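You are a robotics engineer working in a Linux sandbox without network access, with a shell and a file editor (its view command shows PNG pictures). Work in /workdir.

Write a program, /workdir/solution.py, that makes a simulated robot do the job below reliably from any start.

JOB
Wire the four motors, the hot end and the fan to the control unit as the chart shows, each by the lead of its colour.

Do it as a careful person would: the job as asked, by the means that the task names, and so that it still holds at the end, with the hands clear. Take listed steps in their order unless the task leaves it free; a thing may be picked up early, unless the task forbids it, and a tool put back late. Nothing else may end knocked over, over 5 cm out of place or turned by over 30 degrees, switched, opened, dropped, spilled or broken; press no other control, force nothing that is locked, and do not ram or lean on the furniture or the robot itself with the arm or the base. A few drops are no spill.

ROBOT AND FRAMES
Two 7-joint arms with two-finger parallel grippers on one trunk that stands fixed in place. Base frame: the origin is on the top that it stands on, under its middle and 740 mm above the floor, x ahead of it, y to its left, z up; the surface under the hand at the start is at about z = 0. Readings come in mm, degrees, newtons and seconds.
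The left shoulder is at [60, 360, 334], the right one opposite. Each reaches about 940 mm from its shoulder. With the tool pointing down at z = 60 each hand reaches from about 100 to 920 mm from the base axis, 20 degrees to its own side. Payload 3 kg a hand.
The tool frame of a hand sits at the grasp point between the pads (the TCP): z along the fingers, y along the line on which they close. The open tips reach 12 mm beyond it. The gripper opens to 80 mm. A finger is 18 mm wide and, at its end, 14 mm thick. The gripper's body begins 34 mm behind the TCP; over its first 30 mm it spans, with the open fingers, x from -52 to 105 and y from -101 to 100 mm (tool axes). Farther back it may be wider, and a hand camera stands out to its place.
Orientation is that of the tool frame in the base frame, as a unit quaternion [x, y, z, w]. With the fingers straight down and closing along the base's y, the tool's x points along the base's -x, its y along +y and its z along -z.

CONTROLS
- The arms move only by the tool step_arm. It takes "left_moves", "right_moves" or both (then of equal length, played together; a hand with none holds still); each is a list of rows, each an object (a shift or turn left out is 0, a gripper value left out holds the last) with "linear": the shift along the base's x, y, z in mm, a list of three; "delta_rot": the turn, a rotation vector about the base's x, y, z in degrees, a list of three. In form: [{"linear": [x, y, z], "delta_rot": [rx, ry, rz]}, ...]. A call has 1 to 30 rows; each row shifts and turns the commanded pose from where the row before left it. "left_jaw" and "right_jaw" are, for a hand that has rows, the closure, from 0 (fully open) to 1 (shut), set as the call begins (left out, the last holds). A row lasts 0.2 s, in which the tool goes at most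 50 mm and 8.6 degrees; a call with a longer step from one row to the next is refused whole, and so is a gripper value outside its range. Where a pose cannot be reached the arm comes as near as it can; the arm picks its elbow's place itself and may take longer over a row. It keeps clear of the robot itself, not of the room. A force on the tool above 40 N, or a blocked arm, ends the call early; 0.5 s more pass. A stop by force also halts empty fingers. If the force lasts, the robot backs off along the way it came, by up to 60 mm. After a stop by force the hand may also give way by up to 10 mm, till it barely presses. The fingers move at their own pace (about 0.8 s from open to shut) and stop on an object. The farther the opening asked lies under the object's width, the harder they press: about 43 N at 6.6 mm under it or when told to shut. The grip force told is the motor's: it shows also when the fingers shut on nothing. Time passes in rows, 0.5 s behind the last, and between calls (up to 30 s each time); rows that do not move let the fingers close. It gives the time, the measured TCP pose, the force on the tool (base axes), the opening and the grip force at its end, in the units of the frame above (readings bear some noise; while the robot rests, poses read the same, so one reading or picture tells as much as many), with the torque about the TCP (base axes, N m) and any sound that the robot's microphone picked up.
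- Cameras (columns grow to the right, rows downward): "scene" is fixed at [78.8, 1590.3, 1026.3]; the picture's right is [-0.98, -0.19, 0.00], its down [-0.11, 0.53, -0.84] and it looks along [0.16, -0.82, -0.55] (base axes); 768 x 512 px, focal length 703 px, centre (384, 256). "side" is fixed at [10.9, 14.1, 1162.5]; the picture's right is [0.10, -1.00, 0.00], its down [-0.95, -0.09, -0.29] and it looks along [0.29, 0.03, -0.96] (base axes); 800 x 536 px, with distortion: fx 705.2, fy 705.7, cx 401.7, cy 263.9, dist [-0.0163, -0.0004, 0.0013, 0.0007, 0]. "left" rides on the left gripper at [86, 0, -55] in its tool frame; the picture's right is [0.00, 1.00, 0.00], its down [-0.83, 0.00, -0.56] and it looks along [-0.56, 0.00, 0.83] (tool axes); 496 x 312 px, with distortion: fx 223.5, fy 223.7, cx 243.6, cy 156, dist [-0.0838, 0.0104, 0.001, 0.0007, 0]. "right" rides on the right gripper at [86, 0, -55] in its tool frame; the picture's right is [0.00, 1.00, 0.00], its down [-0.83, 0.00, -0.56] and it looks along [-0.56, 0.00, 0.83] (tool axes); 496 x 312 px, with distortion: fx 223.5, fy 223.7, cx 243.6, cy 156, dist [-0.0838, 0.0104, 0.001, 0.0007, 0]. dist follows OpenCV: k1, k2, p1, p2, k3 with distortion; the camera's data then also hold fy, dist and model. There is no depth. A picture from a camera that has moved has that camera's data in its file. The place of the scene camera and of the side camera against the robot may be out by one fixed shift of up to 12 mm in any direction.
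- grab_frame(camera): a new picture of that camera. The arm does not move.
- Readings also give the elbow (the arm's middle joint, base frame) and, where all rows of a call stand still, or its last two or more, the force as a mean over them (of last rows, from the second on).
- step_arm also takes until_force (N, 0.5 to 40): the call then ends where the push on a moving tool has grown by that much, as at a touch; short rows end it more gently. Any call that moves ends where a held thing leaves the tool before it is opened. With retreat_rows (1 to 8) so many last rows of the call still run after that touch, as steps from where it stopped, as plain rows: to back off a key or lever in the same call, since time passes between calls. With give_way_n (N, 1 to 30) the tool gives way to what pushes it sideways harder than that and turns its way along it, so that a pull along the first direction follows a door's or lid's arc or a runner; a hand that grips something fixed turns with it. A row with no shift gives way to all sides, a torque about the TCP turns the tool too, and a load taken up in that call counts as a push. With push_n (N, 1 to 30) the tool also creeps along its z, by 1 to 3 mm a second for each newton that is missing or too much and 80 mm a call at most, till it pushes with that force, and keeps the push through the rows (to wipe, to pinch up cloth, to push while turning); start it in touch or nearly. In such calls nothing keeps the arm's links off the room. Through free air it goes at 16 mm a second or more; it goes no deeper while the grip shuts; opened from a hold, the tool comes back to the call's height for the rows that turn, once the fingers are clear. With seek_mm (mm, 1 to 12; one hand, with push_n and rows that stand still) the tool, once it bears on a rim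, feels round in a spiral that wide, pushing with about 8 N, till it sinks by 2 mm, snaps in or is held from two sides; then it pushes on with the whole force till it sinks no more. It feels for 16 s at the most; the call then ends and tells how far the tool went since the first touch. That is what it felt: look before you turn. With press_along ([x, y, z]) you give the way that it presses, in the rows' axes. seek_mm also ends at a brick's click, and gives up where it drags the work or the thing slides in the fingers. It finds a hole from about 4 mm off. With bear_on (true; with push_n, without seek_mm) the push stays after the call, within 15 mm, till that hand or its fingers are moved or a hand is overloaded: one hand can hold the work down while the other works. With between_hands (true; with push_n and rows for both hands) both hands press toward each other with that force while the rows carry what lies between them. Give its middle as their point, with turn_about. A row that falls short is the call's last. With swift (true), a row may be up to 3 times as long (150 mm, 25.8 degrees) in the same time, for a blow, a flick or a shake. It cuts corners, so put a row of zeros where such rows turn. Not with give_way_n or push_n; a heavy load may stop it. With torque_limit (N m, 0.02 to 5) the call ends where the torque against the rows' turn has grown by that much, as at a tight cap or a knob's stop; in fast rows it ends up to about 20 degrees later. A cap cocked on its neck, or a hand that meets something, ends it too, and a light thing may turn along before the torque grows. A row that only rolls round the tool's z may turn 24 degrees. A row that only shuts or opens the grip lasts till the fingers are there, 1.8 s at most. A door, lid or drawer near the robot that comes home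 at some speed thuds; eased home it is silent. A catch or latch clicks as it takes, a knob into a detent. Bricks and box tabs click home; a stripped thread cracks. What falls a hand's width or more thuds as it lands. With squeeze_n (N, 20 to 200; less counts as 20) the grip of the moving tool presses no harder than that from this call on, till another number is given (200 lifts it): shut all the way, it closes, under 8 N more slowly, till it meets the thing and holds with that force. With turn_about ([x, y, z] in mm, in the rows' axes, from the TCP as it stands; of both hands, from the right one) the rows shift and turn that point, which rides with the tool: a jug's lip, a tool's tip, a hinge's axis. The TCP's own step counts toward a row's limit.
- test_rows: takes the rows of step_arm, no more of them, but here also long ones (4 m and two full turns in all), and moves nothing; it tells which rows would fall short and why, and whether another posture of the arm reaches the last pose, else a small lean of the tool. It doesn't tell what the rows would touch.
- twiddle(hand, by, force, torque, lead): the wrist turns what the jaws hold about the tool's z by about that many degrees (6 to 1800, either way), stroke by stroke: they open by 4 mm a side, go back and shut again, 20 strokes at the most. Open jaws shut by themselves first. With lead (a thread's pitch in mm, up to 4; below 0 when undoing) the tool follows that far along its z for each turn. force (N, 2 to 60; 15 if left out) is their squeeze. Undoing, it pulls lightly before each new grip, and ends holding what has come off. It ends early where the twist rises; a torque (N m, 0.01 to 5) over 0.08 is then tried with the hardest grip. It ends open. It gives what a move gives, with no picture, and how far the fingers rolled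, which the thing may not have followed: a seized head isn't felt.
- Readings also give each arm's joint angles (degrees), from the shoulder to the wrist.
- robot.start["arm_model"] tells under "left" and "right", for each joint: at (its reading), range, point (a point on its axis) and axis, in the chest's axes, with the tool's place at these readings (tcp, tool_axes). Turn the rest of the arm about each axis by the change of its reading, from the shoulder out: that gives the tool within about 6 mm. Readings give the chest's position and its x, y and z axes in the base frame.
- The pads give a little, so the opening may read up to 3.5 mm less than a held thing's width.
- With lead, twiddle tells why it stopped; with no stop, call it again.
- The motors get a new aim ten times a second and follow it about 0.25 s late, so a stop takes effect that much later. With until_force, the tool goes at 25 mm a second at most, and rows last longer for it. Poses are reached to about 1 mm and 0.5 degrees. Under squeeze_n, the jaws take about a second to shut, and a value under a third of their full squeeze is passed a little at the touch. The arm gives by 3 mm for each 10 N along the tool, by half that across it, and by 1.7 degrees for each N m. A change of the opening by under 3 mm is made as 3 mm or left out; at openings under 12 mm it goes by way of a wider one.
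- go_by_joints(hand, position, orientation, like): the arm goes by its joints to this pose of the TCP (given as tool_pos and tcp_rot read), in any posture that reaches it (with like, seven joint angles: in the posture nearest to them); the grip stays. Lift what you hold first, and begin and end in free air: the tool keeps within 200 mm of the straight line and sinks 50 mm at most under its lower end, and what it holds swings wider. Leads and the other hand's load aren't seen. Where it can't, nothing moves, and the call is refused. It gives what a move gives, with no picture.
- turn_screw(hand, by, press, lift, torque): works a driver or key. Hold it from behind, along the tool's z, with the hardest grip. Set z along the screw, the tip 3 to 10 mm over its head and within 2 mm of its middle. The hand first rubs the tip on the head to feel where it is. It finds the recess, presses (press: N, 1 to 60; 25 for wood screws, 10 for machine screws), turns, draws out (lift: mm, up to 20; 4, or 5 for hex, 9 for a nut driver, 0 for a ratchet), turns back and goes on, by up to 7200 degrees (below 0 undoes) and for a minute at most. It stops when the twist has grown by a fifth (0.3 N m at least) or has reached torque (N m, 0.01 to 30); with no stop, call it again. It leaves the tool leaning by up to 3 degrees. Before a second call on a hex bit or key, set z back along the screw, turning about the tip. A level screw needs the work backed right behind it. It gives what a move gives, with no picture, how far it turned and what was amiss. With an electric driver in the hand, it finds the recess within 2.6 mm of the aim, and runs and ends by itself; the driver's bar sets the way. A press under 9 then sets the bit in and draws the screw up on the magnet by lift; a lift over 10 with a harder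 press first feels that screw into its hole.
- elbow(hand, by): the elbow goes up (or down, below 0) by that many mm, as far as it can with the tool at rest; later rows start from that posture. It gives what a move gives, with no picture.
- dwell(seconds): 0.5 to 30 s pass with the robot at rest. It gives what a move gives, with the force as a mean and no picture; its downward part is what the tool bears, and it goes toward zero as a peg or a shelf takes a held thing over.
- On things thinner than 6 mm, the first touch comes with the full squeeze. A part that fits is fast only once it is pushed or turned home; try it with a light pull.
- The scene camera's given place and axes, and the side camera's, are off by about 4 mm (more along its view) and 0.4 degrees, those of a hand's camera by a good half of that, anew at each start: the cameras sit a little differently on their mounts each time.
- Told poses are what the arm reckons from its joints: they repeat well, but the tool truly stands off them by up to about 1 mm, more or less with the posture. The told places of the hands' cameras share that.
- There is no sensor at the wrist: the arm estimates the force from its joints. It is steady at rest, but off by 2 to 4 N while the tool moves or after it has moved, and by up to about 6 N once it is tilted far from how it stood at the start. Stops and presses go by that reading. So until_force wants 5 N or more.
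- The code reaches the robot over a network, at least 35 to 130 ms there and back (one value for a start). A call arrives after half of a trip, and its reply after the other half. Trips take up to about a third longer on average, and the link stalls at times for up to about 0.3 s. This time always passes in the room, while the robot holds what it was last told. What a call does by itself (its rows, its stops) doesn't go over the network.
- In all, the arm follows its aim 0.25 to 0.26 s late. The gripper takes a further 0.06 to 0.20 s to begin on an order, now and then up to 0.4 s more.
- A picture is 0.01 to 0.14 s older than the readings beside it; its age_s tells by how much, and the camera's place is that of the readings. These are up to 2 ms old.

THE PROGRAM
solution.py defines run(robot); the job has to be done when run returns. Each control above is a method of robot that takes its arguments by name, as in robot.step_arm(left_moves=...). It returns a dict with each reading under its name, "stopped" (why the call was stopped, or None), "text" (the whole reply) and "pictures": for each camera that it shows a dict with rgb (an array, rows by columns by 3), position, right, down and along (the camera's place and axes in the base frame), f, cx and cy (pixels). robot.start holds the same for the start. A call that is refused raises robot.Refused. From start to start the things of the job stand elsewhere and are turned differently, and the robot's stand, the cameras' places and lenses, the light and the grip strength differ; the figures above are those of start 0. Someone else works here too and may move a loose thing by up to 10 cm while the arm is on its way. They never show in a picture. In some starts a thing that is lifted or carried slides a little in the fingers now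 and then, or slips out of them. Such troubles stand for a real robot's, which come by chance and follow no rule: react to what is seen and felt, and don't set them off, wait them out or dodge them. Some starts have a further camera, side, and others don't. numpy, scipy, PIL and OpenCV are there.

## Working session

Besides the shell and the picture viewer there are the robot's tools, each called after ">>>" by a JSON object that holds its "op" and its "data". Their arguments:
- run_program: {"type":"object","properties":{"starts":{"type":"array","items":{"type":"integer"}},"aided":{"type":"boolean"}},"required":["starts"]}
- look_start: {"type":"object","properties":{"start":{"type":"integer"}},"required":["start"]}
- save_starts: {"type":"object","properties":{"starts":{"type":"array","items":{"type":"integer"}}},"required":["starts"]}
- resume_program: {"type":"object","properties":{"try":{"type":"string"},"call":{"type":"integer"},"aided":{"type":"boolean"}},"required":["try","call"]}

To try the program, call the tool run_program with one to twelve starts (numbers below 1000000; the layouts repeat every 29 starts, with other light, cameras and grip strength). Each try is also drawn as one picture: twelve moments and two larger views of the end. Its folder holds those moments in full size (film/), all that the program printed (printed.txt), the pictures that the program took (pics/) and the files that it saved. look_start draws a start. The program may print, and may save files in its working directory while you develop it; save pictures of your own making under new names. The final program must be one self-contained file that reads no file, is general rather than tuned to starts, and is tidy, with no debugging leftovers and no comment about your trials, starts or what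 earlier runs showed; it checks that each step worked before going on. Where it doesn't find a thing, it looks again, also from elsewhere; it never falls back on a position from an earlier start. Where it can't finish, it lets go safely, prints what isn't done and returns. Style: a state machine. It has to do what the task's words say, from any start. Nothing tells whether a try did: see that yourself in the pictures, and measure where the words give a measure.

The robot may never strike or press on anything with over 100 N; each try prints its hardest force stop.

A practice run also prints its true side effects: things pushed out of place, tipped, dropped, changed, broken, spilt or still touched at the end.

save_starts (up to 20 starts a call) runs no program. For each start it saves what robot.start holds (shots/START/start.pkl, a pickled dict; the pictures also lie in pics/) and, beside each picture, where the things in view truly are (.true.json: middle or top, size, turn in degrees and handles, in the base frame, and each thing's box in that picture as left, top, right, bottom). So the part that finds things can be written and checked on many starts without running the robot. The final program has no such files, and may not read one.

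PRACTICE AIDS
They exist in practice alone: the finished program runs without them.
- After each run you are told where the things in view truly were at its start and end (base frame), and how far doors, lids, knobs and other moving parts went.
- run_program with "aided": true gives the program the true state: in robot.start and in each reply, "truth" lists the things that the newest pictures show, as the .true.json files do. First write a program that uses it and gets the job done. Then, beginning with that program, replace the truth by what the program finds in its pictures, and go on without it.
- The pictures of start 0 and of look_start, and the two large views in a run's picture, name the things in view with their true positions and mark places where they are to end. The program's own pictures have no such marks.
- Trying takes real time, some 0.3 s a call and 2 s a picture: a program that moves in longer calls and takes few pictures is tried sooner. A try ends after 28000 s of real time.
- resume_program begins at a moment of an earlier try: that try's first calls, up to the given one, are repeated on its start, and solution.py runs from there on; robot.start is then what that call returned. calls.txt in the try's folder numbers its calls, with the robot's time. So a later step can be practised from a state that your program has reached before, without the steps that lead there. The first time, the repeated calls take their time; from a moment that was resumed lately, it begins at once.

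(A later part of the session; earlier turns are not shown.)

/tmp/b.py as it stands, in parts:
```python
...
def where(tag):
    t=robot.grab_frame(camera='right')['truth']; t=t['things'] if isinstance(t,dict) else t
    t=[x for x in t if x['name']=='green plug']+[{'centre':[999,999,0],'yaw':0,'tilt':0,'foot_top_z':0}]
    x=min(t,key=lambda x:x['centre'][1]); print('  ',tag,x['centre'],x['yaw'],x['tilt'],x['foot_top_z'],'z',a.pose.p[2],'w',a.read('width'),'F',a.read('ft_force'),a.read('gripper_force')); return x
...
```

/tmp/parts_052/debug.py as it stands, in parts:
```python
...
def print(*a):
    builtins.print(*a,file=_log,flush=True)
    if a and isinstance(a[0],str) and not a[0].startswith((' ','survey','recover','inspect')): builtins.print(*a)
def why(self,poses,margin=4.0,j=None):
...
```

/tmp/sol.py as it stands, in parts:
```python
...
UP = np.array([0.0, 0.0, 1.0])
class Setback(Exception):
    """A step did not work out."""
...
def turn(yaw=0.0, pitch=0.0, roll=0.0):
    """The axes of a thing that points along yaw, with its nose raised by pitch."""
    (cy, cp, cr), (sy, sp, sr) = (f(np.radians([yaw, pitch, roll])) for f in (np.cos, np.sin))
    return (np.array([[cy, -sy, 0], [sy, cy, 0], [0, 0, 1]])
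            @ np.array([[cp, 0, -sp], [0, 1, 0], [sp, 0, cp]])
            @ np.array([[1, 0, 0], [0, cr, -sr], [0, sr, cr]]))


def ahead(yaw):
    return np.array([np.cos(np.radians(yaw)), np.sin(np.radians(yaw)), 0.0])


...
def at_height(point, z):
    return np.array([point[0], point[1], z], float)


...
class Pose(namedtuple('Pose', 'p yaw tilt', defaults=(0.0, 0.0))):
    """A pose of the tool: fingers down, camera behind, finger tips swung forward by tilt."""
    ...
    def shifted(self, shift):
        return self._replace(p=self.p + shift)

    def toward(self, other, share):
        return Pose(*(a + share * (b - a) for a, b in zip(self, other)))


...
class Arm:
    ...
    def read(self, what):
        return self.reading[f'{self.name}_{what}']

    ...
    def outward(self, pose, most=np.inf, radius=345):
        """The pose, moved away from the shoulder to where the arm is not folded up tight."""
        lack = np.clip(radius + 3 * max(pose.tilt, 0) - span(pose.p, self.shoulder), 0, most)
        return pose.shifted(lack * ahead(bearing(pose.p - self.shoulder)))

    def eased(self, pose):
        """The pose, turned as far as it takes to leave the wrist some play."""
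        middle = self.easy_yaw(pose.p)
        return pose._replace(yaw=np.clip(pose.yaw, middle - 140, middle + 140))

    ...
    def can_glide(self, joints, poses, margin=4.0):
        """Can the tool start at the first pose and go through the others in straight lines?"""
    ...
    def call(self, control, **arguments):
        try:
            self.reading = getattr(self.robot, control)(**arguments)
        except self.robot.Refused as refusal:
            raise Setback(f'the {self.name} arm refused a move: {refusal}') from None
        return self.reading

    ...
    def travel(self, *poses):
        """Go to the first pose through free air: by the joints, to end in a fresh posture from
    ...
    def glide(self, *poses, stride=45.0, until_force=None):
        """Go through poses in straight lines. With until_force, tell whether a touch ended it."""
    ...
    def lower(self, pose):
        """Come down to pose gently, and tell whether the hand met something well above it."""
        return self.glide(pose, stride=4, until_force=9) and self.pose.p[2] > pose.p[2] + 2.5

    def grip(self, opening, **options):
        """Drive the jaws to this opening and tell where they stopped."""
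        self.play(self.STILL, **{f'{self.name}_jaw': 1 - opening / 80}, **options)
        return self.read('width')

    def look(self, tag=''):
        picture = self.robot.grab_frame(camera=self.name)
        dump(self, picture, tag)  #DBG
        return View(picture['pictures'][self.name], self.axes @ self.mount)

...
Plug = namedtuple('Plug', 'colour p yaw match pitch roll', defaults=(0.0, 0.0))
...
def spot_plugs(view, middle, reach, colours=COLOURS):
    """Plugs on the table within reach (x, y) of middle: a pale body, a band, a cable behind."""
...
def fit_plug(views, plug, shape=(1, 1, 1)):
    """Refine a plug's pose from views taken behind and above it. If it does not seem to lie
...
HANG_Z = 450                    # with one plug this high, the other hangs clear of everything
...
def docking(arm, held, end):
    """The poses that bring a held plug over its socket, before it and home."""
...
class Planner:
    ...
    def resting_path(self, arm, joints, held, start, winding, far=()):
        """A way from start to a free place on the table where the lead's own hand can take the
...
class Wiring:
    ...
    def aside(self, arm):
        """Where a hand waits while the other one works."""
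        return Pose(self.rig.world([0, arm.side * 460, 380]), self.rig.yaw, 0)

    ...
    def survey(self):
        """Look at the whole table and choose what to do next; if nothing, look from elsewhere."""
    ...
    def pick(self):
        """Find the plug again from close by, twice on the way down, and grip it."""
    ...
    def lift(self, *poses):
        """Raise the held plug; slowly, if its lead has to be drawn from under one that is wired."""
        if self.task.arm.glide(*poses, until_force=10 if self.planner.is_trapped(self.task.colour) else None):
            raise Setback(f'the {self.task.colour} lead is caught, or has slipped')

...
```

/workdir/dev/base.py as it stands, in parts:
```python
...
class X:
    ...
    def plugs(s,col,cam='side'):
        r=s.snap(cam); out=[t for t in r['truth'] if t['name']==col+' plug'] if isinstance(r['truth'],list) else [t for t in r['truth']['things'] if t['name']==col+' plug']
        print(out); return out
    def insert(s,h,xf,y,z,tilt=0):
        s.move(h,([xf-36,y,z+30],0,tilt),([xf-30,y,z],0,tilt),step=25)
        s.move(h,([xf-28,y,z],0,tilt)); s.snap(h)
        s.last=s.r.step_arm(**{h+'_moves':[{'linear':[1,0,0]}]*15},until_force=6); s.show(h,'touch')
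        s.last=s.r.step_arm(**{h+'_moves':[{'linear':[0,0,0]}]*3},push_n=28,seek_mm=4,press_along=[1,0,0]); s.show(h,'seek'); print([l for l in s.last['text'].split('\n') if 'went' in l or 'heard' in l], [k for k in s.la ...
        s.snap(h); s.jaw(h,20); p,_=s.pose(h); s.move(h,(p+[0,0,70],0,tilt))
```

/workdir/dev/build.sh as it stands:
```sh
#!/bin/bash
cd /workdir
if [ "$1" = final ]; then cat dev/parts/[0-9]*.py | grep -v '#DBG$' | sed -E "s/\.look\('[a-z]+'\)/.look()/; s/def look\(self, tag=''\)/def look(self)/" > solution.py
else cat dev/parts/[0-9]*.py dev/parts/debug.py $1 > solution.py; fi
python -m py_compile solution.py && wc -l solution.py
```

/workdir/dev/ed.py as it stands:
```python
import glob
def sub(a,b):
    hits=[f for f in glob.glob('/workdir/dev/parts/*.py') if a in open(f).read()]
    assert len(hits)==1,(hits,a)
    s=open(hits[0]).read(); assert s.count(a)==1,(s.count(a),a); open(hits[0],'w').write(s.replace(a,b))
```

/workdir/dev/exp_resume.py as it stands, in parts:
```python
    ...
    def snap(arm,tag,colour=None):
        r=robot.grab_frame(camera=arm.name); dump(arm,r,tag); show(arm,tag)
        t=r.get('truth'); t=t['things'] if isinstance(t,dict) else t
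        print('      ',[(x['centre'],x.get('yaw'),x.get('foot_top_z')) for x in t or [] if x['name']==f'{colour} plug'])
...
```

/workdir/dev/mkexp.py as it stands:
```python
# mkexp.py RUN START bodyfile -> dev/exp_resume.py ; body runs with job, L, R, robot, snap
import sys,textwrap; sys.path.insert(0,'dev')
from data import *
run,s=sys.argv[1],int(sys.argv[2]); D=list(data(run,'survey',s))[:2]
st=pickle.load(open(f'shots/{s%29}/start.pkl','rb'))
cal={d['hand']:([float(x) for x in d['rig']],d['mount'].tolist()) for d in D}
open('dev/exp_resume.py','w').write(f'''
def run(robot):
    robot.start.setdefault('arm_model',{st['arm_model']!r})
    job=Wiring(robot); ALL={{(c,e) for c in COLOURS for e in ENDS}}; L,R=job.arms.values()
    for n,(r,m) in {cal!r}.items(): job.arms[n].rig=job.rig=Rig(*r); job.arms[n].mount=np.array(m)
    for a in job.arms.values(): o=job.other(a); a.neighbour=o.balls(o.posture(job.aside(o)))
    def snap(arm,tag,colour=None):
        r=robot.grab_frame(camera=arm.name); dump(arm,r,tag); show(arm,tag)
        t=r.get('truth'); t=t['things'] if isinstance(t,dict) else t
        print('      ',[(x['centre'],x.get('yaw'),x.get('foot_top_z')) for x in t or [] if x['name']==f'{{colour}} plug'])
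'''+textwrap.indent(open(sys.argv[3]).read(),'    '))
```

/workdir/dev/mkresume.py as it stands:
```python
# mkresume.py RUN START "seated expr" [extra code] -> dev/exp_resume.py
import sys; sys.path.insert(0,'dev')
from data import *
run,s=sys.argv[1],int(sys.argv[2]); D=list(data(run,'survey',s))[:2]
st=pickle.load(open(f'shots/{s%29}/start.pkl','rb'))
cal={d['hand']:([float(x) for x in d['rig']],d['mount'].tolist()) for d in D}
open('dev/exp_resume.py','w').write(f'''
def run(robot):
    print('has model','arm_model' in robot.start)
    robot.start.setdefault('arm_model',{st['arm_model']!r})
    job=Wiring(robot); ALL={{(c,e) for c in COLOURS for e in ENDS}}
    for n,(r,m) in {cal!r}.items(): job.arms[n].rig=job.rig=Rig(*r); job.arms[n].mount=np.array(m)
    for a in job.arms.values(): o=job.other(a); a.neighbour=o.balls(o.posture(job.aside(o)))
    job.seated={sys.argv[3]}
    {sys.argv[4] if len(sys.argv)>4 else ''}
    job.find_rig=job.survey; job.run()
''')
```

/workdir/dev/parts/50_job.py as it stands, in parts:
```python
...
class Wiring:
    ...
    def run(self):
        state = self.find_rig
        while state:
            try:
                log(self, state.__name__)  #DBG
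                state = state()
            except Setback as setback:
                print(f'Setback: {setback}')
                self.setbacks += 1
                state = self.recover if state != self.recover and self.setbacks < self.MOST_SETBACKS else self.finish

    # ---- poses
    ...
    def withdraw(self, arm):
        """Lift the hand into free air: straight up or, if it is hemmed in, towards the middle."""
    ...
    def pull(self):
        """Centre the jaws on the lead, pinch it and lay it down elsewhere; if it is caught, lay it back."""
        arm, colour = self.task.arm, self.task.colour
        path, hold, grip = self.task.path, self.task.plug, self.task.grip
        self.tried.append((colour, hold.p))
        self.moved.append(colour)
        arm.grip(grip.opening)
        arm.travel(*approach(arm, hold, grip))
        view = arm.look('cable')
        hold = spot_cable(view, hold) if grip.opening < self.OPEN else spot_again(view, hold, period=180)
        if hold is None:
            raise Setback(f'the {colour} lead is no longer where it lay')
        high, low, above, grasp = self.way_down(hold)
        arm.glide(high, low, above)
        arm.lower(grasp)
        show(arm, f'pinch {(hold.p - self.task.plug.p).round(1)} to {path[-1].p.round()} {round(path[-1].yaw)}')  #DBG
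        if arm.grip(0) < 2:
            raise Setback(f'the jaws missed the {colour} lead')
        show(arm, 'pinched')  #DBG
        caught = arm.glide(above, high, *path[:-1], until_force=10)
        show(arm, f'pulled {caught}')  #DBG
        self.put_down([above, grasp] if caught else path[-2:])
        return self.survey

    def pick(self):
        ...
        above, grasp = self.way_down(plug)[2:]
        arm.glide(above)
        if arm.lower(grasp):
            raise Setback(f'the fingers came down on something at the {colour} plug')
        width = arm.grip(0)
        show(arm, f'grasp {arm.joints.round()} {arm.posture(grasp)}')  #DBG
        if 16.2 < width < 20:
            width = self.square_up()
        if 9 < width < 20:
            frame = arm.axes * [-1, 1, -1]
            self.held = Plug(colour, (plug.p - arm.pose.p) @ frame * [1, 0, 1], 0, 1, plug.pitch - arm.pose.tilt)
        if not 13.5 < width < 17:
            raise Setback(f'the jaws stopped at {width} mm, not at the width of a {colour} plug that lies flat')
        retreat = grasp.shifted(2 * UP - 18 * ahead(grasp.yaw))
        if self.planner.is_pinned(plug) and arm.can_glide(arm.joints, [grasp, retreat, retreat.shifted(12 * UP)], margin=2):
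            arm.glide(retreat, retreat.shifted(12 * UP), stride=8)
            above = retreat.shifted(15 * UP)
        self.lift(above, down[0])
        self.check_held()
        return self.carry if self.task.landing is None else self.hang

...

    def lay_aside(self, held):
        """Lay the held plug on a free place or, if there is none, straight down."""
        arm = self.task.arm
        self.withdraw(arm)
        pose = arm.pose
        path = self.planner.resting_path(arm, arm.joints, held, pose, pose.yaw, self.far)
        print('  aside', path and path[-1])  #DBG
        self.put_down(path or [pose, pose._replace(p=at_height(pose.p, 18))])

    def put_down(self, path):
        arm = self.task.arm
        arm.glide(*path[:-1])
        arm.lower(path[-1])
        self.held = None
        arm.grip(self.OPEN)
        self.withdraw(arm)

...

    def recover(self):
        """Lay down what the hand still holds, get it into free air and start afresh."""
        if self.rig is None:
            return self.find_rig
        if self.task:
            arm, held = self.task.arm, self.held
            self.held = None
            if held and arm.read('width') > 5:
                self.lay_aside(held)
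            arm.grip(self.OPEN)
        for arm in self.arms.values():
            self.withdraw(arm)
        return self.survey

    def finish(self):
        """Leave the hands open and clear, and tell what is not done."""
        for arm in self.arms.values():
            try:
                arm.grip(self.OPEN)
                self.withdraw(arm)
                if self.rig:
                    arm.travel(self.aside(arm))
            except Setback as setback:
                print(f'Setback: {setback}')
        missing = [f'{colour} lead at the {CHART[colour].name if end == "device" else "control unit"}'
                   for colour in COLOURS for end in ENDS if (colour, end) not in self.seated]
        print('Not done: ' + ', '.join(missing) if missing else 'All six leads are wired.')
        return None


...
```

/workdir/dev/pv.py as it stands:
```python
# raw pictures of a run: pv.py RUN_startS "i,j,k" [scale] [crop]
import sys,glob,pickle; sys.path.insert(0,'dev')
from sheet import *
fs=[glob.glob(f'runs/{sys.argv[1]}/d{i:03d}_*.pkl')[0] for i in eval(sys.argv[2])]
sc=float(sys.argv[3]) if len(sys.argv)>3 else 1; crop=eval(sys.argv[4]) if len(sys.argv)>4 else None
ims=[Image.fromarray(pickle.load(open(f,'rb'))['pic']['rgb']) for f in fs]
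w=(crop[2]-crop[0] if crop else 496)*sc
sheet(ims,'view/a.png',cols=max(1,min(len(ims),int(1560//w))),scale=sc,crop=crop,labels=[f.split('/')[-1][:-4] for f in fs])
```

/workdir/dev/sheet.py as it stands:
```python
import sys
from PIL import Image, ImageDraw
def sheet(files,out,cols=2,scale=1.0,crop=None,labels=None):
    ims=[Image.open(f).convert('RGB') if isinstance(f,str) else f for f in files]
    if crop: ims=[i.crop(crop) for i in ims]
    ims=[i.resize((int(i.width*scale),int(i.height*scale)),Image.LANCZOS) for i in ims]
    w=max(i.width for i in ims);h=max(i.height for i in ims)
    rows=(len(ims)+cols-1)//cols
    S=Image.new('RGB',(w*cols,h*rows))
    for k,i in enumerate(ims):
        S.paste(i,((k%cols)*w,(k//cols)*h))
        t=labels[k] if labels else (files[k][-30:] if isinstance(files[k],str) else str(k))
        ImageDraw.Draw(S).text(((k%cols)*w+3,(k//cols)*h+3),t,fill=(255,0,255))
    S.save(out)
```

```bash
cd /workdir; rm -f view/a.png; python dev/pv.py 057_start339 "5,6,7,8,9,10,11" 1.4 "(165,20,320,260)"
```

```text
(no output)
```

View /workdir/view/a.png

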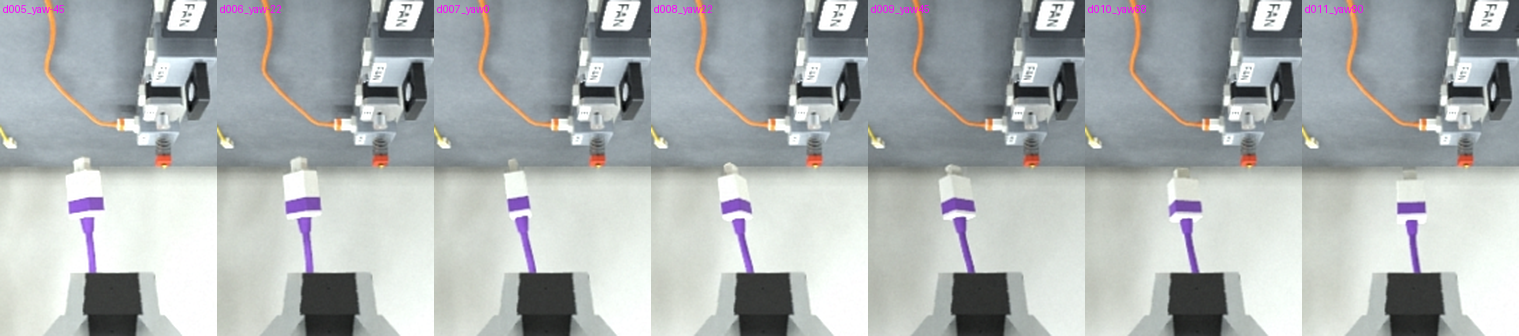

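```bash
cd /workdir; python dev/t_curv.py > /tmp/curv.txt; python - <<'E'
import re,collections,numpy as np
G=collections.defaultdict(list)
for l in open('/tmp/curv.txt'):
    m=re.match(r'(\S+)\s+(\w+)\s+w (\S+)\s+land\s+(\S+) (\[.*?\]) (\[.*\])',l)
    run,col,w,land=m.groups()[:4]; prof=eval(m.group(6))
    p=np.array([np.nan if x is None else x for x in prof],float)
    side='L' if col in('red','green','blue') else 'R'
    G[side].append((p,int(land),w,run,col))
    if w=='-' or float(w)<14 or int(land)>115: print(l.strip()[:150])
for s,v in G.items():
    P=np.array([x[0] for x in v]); D=np.diff(P,axis=1)
    print(s,len(v),'median',np.nanmedian(P,0).round(),'\n   turn sign + share',(np.nanmean(np.where(np.isnan(D),np.nan,D>0),0)).round(2))
    for c in set(x[4] for x in v): print('  ',c,sorted(x[1] for x in v if x[4]==c))
E
```

```text
020_start0    purple w -    land  40 ['-0.7', '0.3', '0.3', '0.2'] [None, None, None, None, None, None, None, None, None, None]
020_start9    orange w 15.1 land 120 ['-1.5', '0.1', '0.6', '0.6'] [0, -7, -31, -36, -5, -11, -42, -80, -97, -94]
023_start31   blue   w 15.1 land 180 ['1.', '-0.'] [-4, 4, 16, 21, 0, -26, -4, 22, 10, -4]
024_start23   yellow w 10.3 land 140 ['-0.', '10.'] [None, 4, -7, -18, 44, None, 30, 17, 26, 46]
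041_start121  green  w 10.2 land 120 ['5.', '-8.'] [-2, 7, 12, 25, -6, -19, -10, 29, 18, 0]
041_start307  green  w 15.2 land 150 ['-1.', '-0.'] [-4, -2, 3, 1, -32, -46, -42, -7, -20, -33]
041_start339  purple w 10.4 land 170 ['-1.', '0.'] [8, 1, -21, None, 15, 26, 9, -12, -15, 4]
041_start35   orange w 15.2 land 130 ['-1.', '-0.'] [8, 0, -17, -12, 19, 15, -49, -86, -74, -62]
041_start370  orange w 15.2 land 140 ['1.', '-1.'] [-10, 15, 15, 11, None, None, None, None, None, None]
L 58 median [ -6.   1.  14.  14. -14. -23.  -6.  18.  14.  -2.] 
   turn sign + share [0.88 0.95 0.49 0.04 0.11 0.96 0.98 0.24 0.04]
   green [60, 70, 70, 70, 70, 70, 80, 80, 80, 90, 90, 90, 90, 90, 100, 100, 110, 120, 150]
   red [80, 80, 80, 80, 90, 90, 90, 90, 90, 90, 90, 90, 90, 90, 100, 100, 110, 110, 110]
   blue [70, 70, 70, 70, 70, 70, 80, 80, 80, 80, 80, 80, 80, 90, 90, 90, 90, 100, 110, 180]
R 60 median [  8.   1. -18.  -9.  18.  27.  10. -12. -14.   9.] 
   turn sign + share [0.12 0.   0.86 1.   0.83 0.06 0.   0.21 0.98]
   yellow [50, 70, 80, 80, 80, 80, 80, 80, 80, 80, 80, 80, 90, 90, 90, 90, 90, 110, 110, 140]
   orange [70, 70, 70, 70, 80, 80, 80, 80, 80, 80, 90, 90, 90, 90, 90, 90, 100, 110, 120, 130, 140]
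   purple [40, 80, 80, 80, 80, 80, 80, 90, 90, 90, 90, 90, 90, 90, 100, 100, 110, 110, 170]
```

```bash
cd /workdir; cat > /tmp/body.py <<'E'
job.seated={('orange','device'),('orange','unit')}
C='purple'; A=R
job.survey(); t=job.task
L.travel(job.aside(L)); job.pick(); job.lift(t.path[0]); A.glide(t.path[1])
L.neighbour=np.zeros((0,4))
L.travel(Pose(np.array([440.,270,190]),-110,10)); L.glide(Pose(np.array([410.,240,150]),-112,15))
a,b,c,d=t.path[1:]
for pose in [a.toward(b,0.6),b,b.toward(c,0.3),b.toward(c,0.6),c,c.toward(d,0.5),d]+docking(A,job.held,'device')[:2]:
    A.glide(pose,stride=30); snap(L,'lay')
E
python dev/mkexp.py 041 339 /tmp/body.py; dev/build.sh dev/exp_resume.py
```

```text
1494 solution.py
```

>>> {"op": "resume_program", "data": {"try": "041_start339", "call": 85, "aided": true}}

```text
start 339: the program ran to its end; ended at 190 s after 35 calls; force stops 0; side effects: rig purple lead a is still touched; picture: runs/058_start339/film.png
truly, at the start (base frame, mm): red lead middle [302.0, 361.0, 3.0]; red plug middle [234.0, 191.0, 6.0], turned 158.0 degrees; red plug middle [369.0, 531.0, 6.0], turned -22.0 degrees; green lead middle [371.0, 225.0, 3.0]; green plug middle [396.0, 46.0, 6.0], turned -177.0 degrees; green plug middle [302.0, 391.0, 6.0], turned 31.0 degrees; blue lead middle [351.0, 237.0, 4.0]; blue plug middle [316.0, 59.0, 6.0], turned 171.0 degrees; blue plug middle [365.0, 418.0, 6.0], turned 5.0 degrees; yellow lead middle [223.0, -228.0, 3.0]; yellow plug middle [239.0, -410.0, 6.0], turned -175.0 degrees; yellow plug middle [208.0, -46.0, 6.0], turned 5.0 degrees; orange lead middle [289.0, -220.0, 3.0]; orange plug middle [279.0, -403.0, 6.0], turned 177.0 degrees; orange plug middle [299.0, -37.0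, 6.0], turned -3.0 degrees; purple lead middle [440.0, -210.0, 3.0]
truly, at the end (base frame, mm): red lead middle [302.0, 361.0, 3.0]; red plug middle [234.0, 191.0, 6.0], turned 158.0 degrees; red plug middle [369.0, 531.0, 6.0], turned -22.0 degrees; green lead middle [317.0, 218.0, 3.0]; green plug middle [287.0, 39.0, 6.0], turned 175.0 degrees; green plug middle [302.0, 391.0, 6.0], turned 31.0 degrees; blue lead middle [315.0, 233.0, 4.0]; blue plug middle [272.0, 57.0, 6.0], turned 175.0 degrees; blue plug middle [365.0, 408.0, 6.0], turned -10.0 degrees; yellow lead middle [223.0, -228.0, 3.0]; yellow plug middle [239.0, -410.0, 6.0], turned -175.0 degrees; yellow plug middle [208.0, -46.0, 6.0], turned 5.0 degrees; orange lead middle [387.0, -137.0, 20.0]; orange plug middle [454.0, -9.0, 36.0], turned -89.0 degrees; orange plug middle [454.0, -270.0, 36.0], turned -90.0 degrees; purple lead middle [370.0, -14.0, 7.0]
```

```bash
cd /workdir; rm -f view/a.png; python dev/pv.py 058_start339 "5,6,7,8,9,10,11,12,13" 1.4 "(130,40,350,260)"
```

```text
(no output)
```

View /workdir/view/a.png

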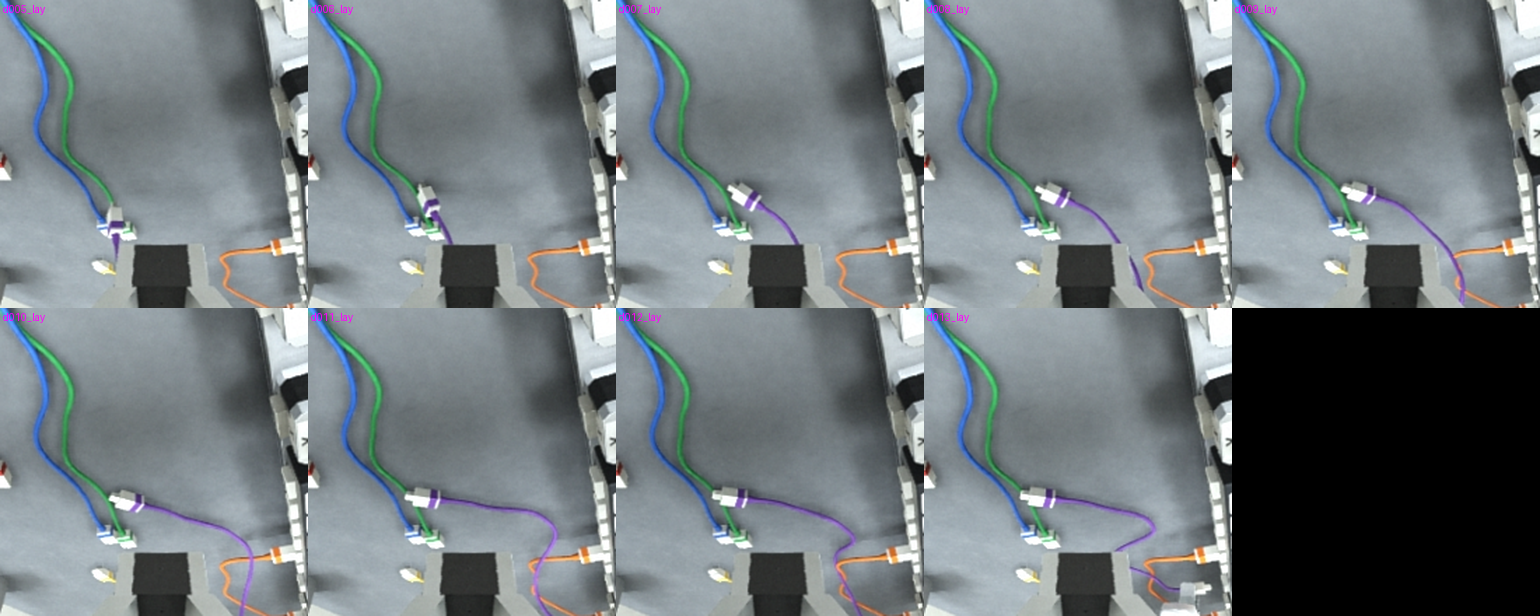

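```bash
cd /workdir; cat > /tmp/lay.py <<'E'
def trial(land,yaw,prof,off,name):
    lay=[A.eased(Pose(at_height(land+f*ahead(yaw),z),yaw+off)) for f,z in prof]
    dock=docking(A,job.held,'device')[:2]
    if not A.can_glide(A.joints,[A.pose]+lay+dock): print('TRIAL',name,off,'infeasible',why(A,[A.pose]+lay+dock,4,A.joints)); return
    A.glide(lay[0]); A.call('dwell',seconds=1.5)
    A.glide(*lay[1:],*dock,stride=30)
    v=L.look(f'{name}_{off}')
    ps=spot_plugs(v,land[:2],(70,70),[C]); s=''
    if ps:
        a=fit_plug([v],ps[0],shape=(1,1.0001,1)); b=fit_plug([v],ps[0],shape=(1,11/16,16/11))
        s=f'{((a.p-land)@turn(yaw+180))[:2].round()} yaw {round(a.yaw)} flat {a.match:.2f} edge {b.match:.2f}'
    print('TRIAL',name,off,round(lay[1].yaw-yaw),s)
    A.glide(dock[0],lay[-1],lay[0].shifted(60*ahead(yaw)))
P={'P0':[(70,450),(90,340),(180,270),(270,160)],
   'P1':[(30,450),(30,385),(130,350),(220,275),(285,170)],
   'P2':[(-20,450),(-20,385),(110,345),(210,270),(280,165)],
   'P3':[(20,450),(20,400),(110,335),(200,265),(275,160)]}
E
cat > /tmp/body.py <<'E'
job.seated={('orange','device'),('orange','unit')}
C='purple'; A=R
job.survey(); t=job.task
L.travel(job.aside(L)); job.pick(); job.lift(t.path[0]); A.glide(t.path[1])
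L.neighbour=np.zeros((0,4))
L.travel(Pose(np.array([420.,290,190]),-112,10)); L.glide(Pose(np.array([385.,265,120]),-112,12))
E
cat /tmp/lay.py >> /tmp/body.py; cat >> /tmp/body.py <<'E'
for name in ('P1','P2','P3','P0'):
    for off in (0,45,65): trial(t.landing,-64,P[name],off,name)
E
python dev/mkexp.py 041 339 /tmp/body.py; dev/build.sh dev/exp_resume.py
```

```text
1510 solution.py
```

>>> {"op": "resume_program", "data": {"try": "041_start339", "call": 85, "aided": true}}

```text
start 339: the program crashed; ended at 195 s after 25 calls; force stops 0; side effects: rig purple lead a is still touched; picture: runs/059_start339/film.png
truly, at the start (base frame, mm): red lead middle [302.0, 361.0, 3.0]; red plug middle [234.0, 191.0, 6.0], turned 158.0 degrees; red plug middle [369.0, 531.0, 6.0], turned -22.0 degrees; green lead middle [371.0, 225.0, 3.0]; green plug middle [396.0, 46.0, 6.0], turned -177.0 degrees; green plug middle [302.0, 391.0, 6.0], turned 31.0 degrees; blue lead middle [351.0, 237.0, 4.0]; blue plug middle [316.0, 59.0, 6.0], turned 171.0 degrees; blue plug middle [365.0, 418.0, 6.0], turned 5.0 degrees; yellow lead middle [223.0, -228.0, 3.0]; yellow plug middle [239.0, -410.0, 6.0], turned -175.0 degrees; yellow plug middle [208.0, -46.0, 6.0], turned 5.0 degrees; orange lead middle [289.0, -220.0, 3.0]; orange plug middle [279.0, -403.0, 6.0], turned 177.0 degrees; orange plug middle [299.0, -37.0, 6.0], turned -3.0 degrees; purple lead middle [440.0, -210.0, 3.0]
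truly, at the end (base frame, mm): red lead middle [302.0, 361.0, 3.0]; red plug middle [234.0, 191.0, 6.0], turned 158.0 degrees; red plug middle [369.0, 531.0, 6.0], turned -22.0 degrees; green lead middle [318.0, 217.0, 3.0]; green plug middle [287.0, 39.0, 6.0], turned 173.0 degrees; green plug middle [302.0, 391.0, 6.0], turned 31.0 degrees; blue lead middle [315.0, 233.0, 4.0]; blue plug middle [272.0, 57.0, 6.0], turned 175.0 degrees; blue plug middle [365.0, 408.0, 6.0], turned -10.0 degrees; yellow lead middle [223.0, -228.0, 3.0]; yellow plug middle [239.0, -410.0, 6.0], turned -175.0 degrees; yellow plug middle [208.0, -46.0, 6.0], turned 5.0 degrees; orange lead middle [386.0, -137.0, 23.0]; orange plug middle [454.0, -9.0, 36.0], turned -89.0 degrees; orange plug middle [454.0, -270.0, 36.0], turned -90.0 degrees; purple lead middle [289.0, 158.0, 232.0]
TRIAL P1 0 30 [19.  7.] yaw 96 flat 0.51 edge 0.45
Traceback (most recent call last):
  File "solution.py", line 1510, in run
    for off in (0,45,65): trial(t.landing,-64,P[name],off,name)
                          ~~~~~^^^^^^^^^^^^^^^^^^^^^^^^^^^^^^^^
  File "solution.py", line 1497, in trial
    A.glide(*lay[1:],*dock,stride=30)
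    ~~~~~~~^^^^^^^^^^^^^^^^^^^^^^^^^^
  File "solution.py", line 342, in glide
    self.check_arrival(poses[-1])
    ~~~~~~~~~~~~~~~~~~^^^^^^^^^^^
  File "solution.py", line 311, in check_arrival
    raise Setback(f'the {self.name} arm did not arrive: {self.reading["stopped"] or "out of reach"}')
<run_path>.Setback: the right arm did not arrive: out of reach
```

```bash
cd /workdir; rm -f view/a.png; n=$(ls runs/059_start339/d*_P*.pkl | wc -l); python dev/pv.py 059_start339 "range(5,5+$n)" 1.4 "(160,80,340,230)"
```

```text
(no output)
```

View /workdir/view/a.png

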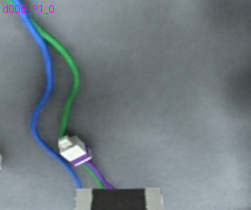

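```bash
cd /workdir; cat > /tmp/body.py <<'E'
job.seated={('orange','device'),('orange','unit')}
C='purple'; A=R
job.survey(); t=job.task
L.travel(job.aside(L)); job.pick(); job.lift(t.path[0]); A.glide(t.path[1])
L.neighbour=np.zeros((0,4))
away=Pose(np.array([440.,400,170]),-112,12); near=Pose(np.array([372.,235,130]),-112,5)
L.travel(away)
E
sed 's/    v=L.look(f.{name}_{off}.)/    L.glide(near); v=L.look(f"{name}_{off}"); L.glide(away)/' /tmp/lay.py >> /tmp/body.py; cat >> /tmp/body.py <<'E'
for name in ('P1','P2','P3','P0'):
    for off in (0,45,65): trial(t.landing+[20,0,0],-66,P[name],off,name)
E
python dev/mkexp.py 041 339 /tmp/body.py; dev/build.sh dev/exp_resume.py
```

```text
1511 solution.py
```

>>> {"op": "resume_program", "data": {"try": "041_start339", "call": 85, "aided": true}}

```text
start 339: the program ran to its end; ended at 371 s after 100 calls; force stops 0; side effects: rig purple lead a is still touched; picture: runs/060_start339/film.png
truly, at the start (base frame, mm): red lead middle [302.0, 361.0, 3.0]; red plug middle [234.0, 191.0, 6.0], turned 158.0 degrees; red plug middle [369.0, 531.0, 6.0], turned -22.0 degrees; green lead middle [371.0, 225.0, 3.0]; green plug middle [396.0, 46.0, 6.0], turned -177.0 degrees; green plug middle [302.0, 391.0, 6.0], turned 31.0 degrees; blue lead middle [351.0, 237.0, 4.0]; blue plug middle [316.0, 59.0, 6.0], turned 171.0 degrees; blue plug middle [365.0, 418.0, 6.0], turned 5.0 degrees; yellow lead middle [223.0, -228.0, 3.0]; yellow plug middle [239.0, -410.0, 6.0], turned -175.0 degrees; yellow plug middle [208.0, -46.0, 6.0], turned 5.0 degrees; orange lead middle [289.0, -220.0, 3.0]; orange plug middle [279.0, -403.0, 6.0], turned 177.0 degrees; orange plug middle [299.0, -37.0, 6.0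], turned -3.0 degrees; purple lead middle [440.0, -210.0, 3.0]
truly, at the end (base frame, mm): red lead middle [302.0, 361.0, 3.0]; red plug middle [234.0, 191.0, 6.0], turned 158.0 degrees; red plug middle [369.0, 531.0, 6.0], turned -22.0 degrees; green lead middle [322.0, 216.0, 3.0]; green plug middle [288.0, 37.0, 6.0], turned 167.0 degrees; green plug middle [302.0, 391.0, 6.0], turned 31.0 degrees; blue lead middle [315.0, 233.0, 4.0]; blue plug middle [272.0, 57.0, 6.0], turned 175.0 degrees; blue plug middle [365.0, 408.0, 6.0], turned -10.0 degrees; yellow lead middle [223.0, -228.0, 3.0]; yellow plug middle [239.0, -410.0, 6.0], turned -175.0 degrees; yellow plug middle [208.0, -46.0, 6.0], turned 5.0 degrees; orange lead middle [386.0, -137.0, 23.0]; orange plug middle [454.0, -9.0, 36.0], turned -88.0 degrees; orange plug middle [454.0, -270.0, 36.0], turned -91.0 degrees; purple lead middle [345.0, 76.0, 287.0]
TRIAL P1 0 30 [28.  6.] yaw 93 flat 0.46 edge 0.44
TRIAL P1 45 45 [-25.  17.] yaw 74 flat 0.55 edge 0.47
TRIAL P1 65 65 [-22.  33.] yaw 78 flat 0.53 edge 0.49
TRIAL P2 0 34 [24.  8.] yaw 95 flat 0.50 edge 0.44
TRIAL P2 45 45 
TRIAL P2 65 65 [-7. 46.] yaw 128 flat 0.40 edge 0.38
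TRIAL P3 0 31 [12. -7.] yaw 94 flat 0.51 edge 0.44
TRIAL P3 45 45 [ 8. 19.] yaw 95 flat 0.51 edge 0.46
TRIAL P3 65 65 [-15.  17.] yaw 82 flat 0.52 edge 0.46
TRIAL P0 0 25 [ 12. -27.] yaw 90 flat 0.51 edge 0.42
TRIAL P0 45 45 [-26.  -2.] yaw 136 flat 0.56 edge 0.43
TRIAL P0 65 65 [17. 13.] yaw 98 flat 0.49 edge 0.44
```

```bash
cd /workdir; rm -f view/a.png; n=$(ls runs/060_start339/d*_P*.pkl | wc -l); python dev/pv.py 060_start339 "range(5,5+$n)" 1.4 "(160,70,340,220)"
```

```text
(no output)
```

View /workdir/view/a.png

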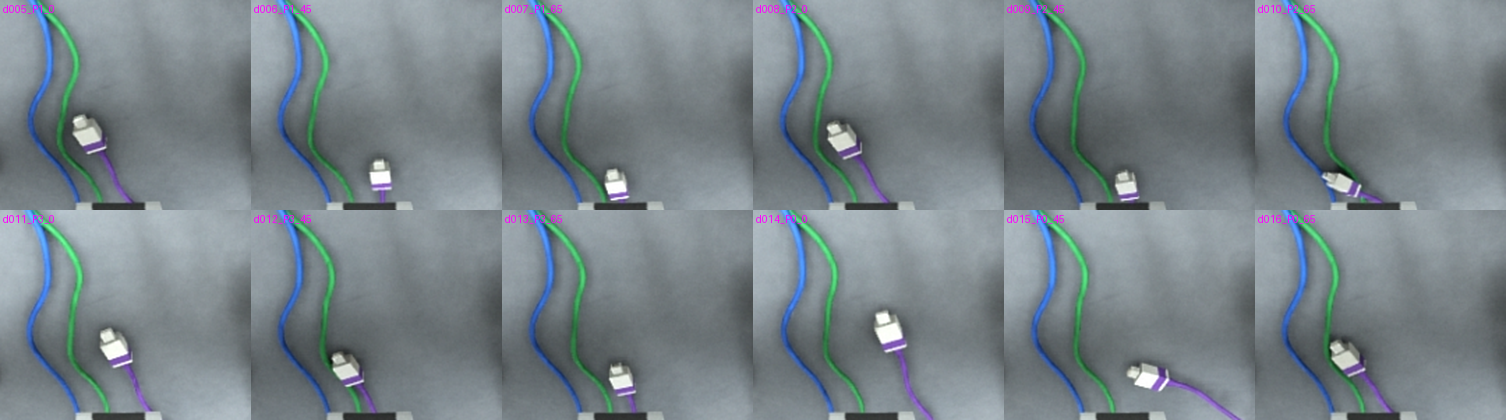

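```bash
cd /workdir; cat > /tmp/e.py <<'E'
import sys; sys.path.insert(0,'/workdir/dev')
from ed import sub
sub("[(70, HANG_Z), (90, 340), (180, 270), (270, 160)]]","[(20, HANG_Z), (20, 400), (120, 340), (210, 268), (280, 160)]]")
sub('''        """Peel the lead off the table until it hangs, then lay it out towards its device."""
''','''        """Peel the lead off the table until it hangs, then lay it out towards its device. The lead
        stays taut as it touches down: a slack one buckles sideways and rolls its plug on edge."""
''')
sub('''A lead that has to bend on leaving the socket does not reach so far. The plug only
        tips over flat if the cable behind it comes down clear of other plugs."""''','''A lead that has to bend on leaving the socket does not reach so far. The cable
        behind the plug should come down clear of other plugs, too."""''')
E
python /tmp/e.py; python dev/mkresume.py 041 339 "{('orange','device'),('orange','unit')}" "job.MOST_TASKS=2"; dev/build.sh dev/exp_resume.py; ls runs | tail -2; grep -n "green device\|green unit" runs/041_start121/log.txt | grep plan | cut -c1-100; grep -n "^survey" runs/041_start121/log.txt | head -20; grep -n "plan" runs/024_start23/log.txt | cut -c1-90 | head -14; grep -n "^survey" runs/024_start23/log.txt | head -14
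```

```text
1486 solution.py
059_start339
060_start339
37:  plan left green device 61 (array([404., 352.]), 90.0) Grip(back=2, above=10.3, tilt=0, opening=
47:  plan left green unit -1000 (array([293., -46.]), -120.0) Grip(back=2, above=10.3, tilt=0, openi
55:  plan left green unit -1000 (array([323., -56.]), -100.0) Grip(back=2, above=10.3, tilt=0, openi
64:  plan left green unit -890 (array([323., -51.]), -100.0) Grip(back=2, above=10.3, tilt=0, openin
5:survey t 33.1 real 23 d 8 seated 0
11:survey t 66.1 real 65 d 11 seated 0
17:survey t 100.6 real 101 d 14 seated 0
26:survey t 139.0 real 146 d 20 seated 1
35:survey t 168.0 real 178 d 26 seated 2
45:survey t 225.1 real 265 d 32 seated 3
53:survey t 249.7 real 293 d 36 seated 3
62:survey t 279.6 real 326 d 40 seated 3
71:survey t 312.2 real 374 d 46 seated 4
80:survey t 353.1 real 433 d 52 seated 5
89:survey t 385.7 real 478 d 58 seated 6
98:survey t 422.9 real 524 d 64 seated 7
107:survey t 455.1 real 566 d 70 seated 8
116:survey t 508.2 real 639 d 76 seated 9
125:survey t 542.3 real 690 d 82 seated 10
134:survey t 581.4 real 740 d 88 seated 11
143:survey t 614.3 real 785 d 94 seated 12
7:  plan left blue pull -444 (array([475., 357.]), 260.0) Grip(back=0, above=10.5, tilt=0,
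13:  plan right purple device 88 (array([ 358., -473.]), -90.0) Grip(back=9, above=10.3, t
26:  plan left red device 45 (array([281., 245.]), 110.0) Grip(back=8, above=10.3, tilt=15
36:  plan left red unit -1000 (array([ 205., -114.]), -110.0) Grip(back=2, above=10.3, til
45:  plan right purple device 82 (array([ 356., -107.]), 90.0) Grip(back=9, above=10.3, ti
54:  plan right purple unit -1000 (array([256.,  34.]), 90.0) Grip(back=2, above=10.3, til
63:  plan right orange device 116 (array([261., -43.]), 100.0) Grip(back=9, above=10.3, ti
72:  plan right orange unit -1000 (array([ 318., -104.]), 70.0) Grip(back=2, above=10.3, t
81:  plan right yellow device 216 (array([316.,  46.]), 120.0) Grip(back=2, above=11.5, ti
90:  plan right yellow unit -975 (array([279., -69.]), 140.0) Grip(back=2, above=11.5, til
95:  plan right yellow unit -865 (array([292., -57.]), 130.0) Grip(back=2, above=11.5, til
100:  plan right yellow pull -848 (array([307., -88.]), 128.3094084362329) Grip(back=0, ab
106:  plan right yellow unit -890 (array([276., -77.]), 150.0) Grip(back=2, above=10.3, ti
111:  plan right yellow unit -780 (array([262., -84.]), 150.0) Grip(back=2, above=10.3, ti
5:survey t 30.7 real 22 d 8 seated 0
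11:survey t 70.2 real 87 d 11 seated 0
24:survey t 88.3 real 106 d 15 seated 0
34:survey t 157.1 real 206 d 21 seated 1
43:survey t 185.9 real 240 d 27 seated 2
52:survey t 224.0 real 296 d 33 seated 3
61:survey t 257.7 real 339 d 39 seated 4
70:survey t 314.6 real 433 d 45 seated 5
79:survey t 346.0 real 475 d 51 seated 6
88:survey t 400.5 real 619 d 57 seated 7
93:survey t 421.4 real 649 d 61 seated 7
98:survey t 441.3 real 676 d 65 seated 7
104:survey t 471.6 real 726 d 68 seated 7
109:survey t 493.8 real 748 d 72 seated 7
```

>>> {"op": "resume_program", "data": {"try": "041_start339", "call": 85, "aided": true}}

```text
start 339: the program ran to its end; ended at 234 s after 51 calls; force stops 0; side effects: none; picture: runs/061_start339/film.png
truly, at the start (base frame, mm): red lead middle [302.0, 361.0, 3.0]; red plug middle [234.0, 191.0, 6.0], turned 158.0 degrees; red plug middle [369.0, 531.0, 6.0], turned -22.0 degrees; green lead middle [371.0, 225.0, 3.0]; green plug middle [396.0, 46.0, 6.0], turned -177.0 degrees; green plug middle [302.0, 391.0, 6.0], turned 31.0 degrees; blue lead middle [351.0, 237.0, 4.0]; blue plug middle [316.0, 59.0, 6.0], turned 171.0 degrees; blue plug middle [365.0, 418.0, 6.0], turned 5.0 degrees; yellow lead middle [223.0, -228.0, 3.0]; yellow plug middle [239.0, -410.0, 6.0], turned -175.0 degrees; yellow plug middle [208.0, -46.0, 6.0], turned 5.0 degrees; orange lead middle [289.0, -220.0, 3.0]; orange plug middle [279.0, -403.0, 6.0], turned 177.0 degrees; orange plug middle [299.0, -37.0, 6.0], turned -3.0 degrees; purple lead middle [440.0, -210.0, 3.0]
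truly, at the end (base frame, mm): red lead middle [302.0, 361.0, 3.0]; red plug middle [234.0, 191.0, 6.0], turned 158.0 degrees; red plug middle [369.0, 531.0, 6.0], turned -22.0 degrees; green lead middle [318.0, 217.0, 3.0]; green plug middle [288.0, 39.0, 6.0], turned 173.0 degrees; green plug middle [302.0, 391.0, 6.0], turned 31.0 degrees; blue lead middle [315.0, 233.0, 4.0]; blue plug middle [272.0, 57.0, 6.0], turned 175.0 degrees; blue plug middle [365.0, 408.0, 6.0], turned -10.0 degrees; yellow lead middle [223.0, -228.0, 3.0]; yellow plug middle [239.0, -410.0, 6.0], turned -175.0 degrees; yellow plug middle [208.0, -46.0, 6.0], turned 5.0 degrees; orange lead middle [389.0, -136.0, 18.0]; orange plug middle [454.0, -8.0, 36.0], turned -91.0 degrees; orange plug middle [454.0, -270.0, 36.0], turned -90.0 degrees; purple lead middle [361.0, -87.0, 19.0]
has model True
finish t 227.3 real 192 d 14 seated 4
Not done: red lead at the motor X, red lead at the control unit, green lead at the motor Y, green lead at the control unit, blue lead at the motor Z, blue lead at the control unit, yellow lead at the motor E, yellow lead at the control unit
```

```bash
cd /workdir; cat > /tmp/e.py <<'E'
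import sys; sys.path.insert(0,'/workdir/dev')
from ed import sub
sub('''                state = self.recover if state != self.recover and self.setbacks < self.MOST_SETBACKS else self.finish
''','''                if self.held:
                    state = self.lay_aside
                else:
                    state = self.finish if state == self.recover else self.recover
''')
sub('''        if 9 < width < 20:
            frame = arm.axes * [-1, 1, -1]
            self.held = Plug(colour, (plug.p - arm.pose.p) @ frame * [1, 0, 1], 0, 1, plug.pitch - arm.pose.tilt)
        if not 13.5 < width < 17:
            raise Setback(f'the jaws stopped at {width} mm, not at the width of a {colour} plug that lies flat')
''','''        if not 13.5 < width < 17:
            raise Setback(f'the jaws stopped at {width} mm, so the {colour} plug does not lie flat in them')
        frame = arm.axes * [-1, 1, -1]
        self.held = Plug(colour, (plug.p - arm.pose.p) @ frame * [1, 0, 1], 0, 1, plug.pitch - arm.pose.tilt)
''')
old=open('/workdir/dev/parts/50_job.py').read()
a=old.index('    def lay_aside(self, held):'); b=old.index('    def put_down(')
sub(old[a:b],'')
sub('''        self.put_down([above, grasp] if caught else path[-2:])
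''','''        self.put_down(*([above, grasp] if caught else path[-2:]))
''')
sub('''    def put_down(self, path):
        arm = self.task.arm
        arm.glide(*path[:-1])
        arm.lower(path[-1])
        self.held = None
''','''    def put_down(self, above, rest):
        arm = self.task.arm
        arm.glide(above)
        arm.lower(rest)
''')
old=open('/workdir/dev/parts/50_job.py').read()
a=old.index('    def recover(self):'); b=old.index('    def finish(')
sub(old[a:b],'''    def lay_aside(self):
        """Lay the held plug on a free place or, if there is none or its lead is caught, straight down."""
        arm, held, start = self.task.arm, self.held, self.task.arm.pose
        self.held = None
        if arm.read('width') > 5:
            high = arm.outward(start._replace(p=at_height(start.p, max(start.p[2], 130))))
            path = self.planner.resting_path(arm, arm.joints, held, high, high.yaw, self.far)
            print('  aside', path and path[-1])  #DBG
            if not path or arm.glide(start.shifted(25 * UP), high, *path[:-1], until_force=10):
                path = [start, start._replace(p=at_height(start.p, 18))]
            self.put_down(*path[-2:])
        return self.recover

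    def recover(self):
        """Get both hands into free air, empty, and start afresh."""
        if self.setbacks >= self.MOST_SETBACKS:
            return self.finish
        if self.task:
            self.task.arm.grip(self.OPEN)
        for arm in self.arms.values():
            self.withdraw(arm)
        return self.survey if self.rig else self.find_rig

''')
E
python /tmp/e.py; python dev/mkresume.py 041 339 "{('orange','device'),('orange','unit'),('purple','device')}" "job.landed['purple']=[np.array([208.,118,5.5])]"; dev/build.sh dev/exp_resume.py
```

```text
1487 solution.py
```

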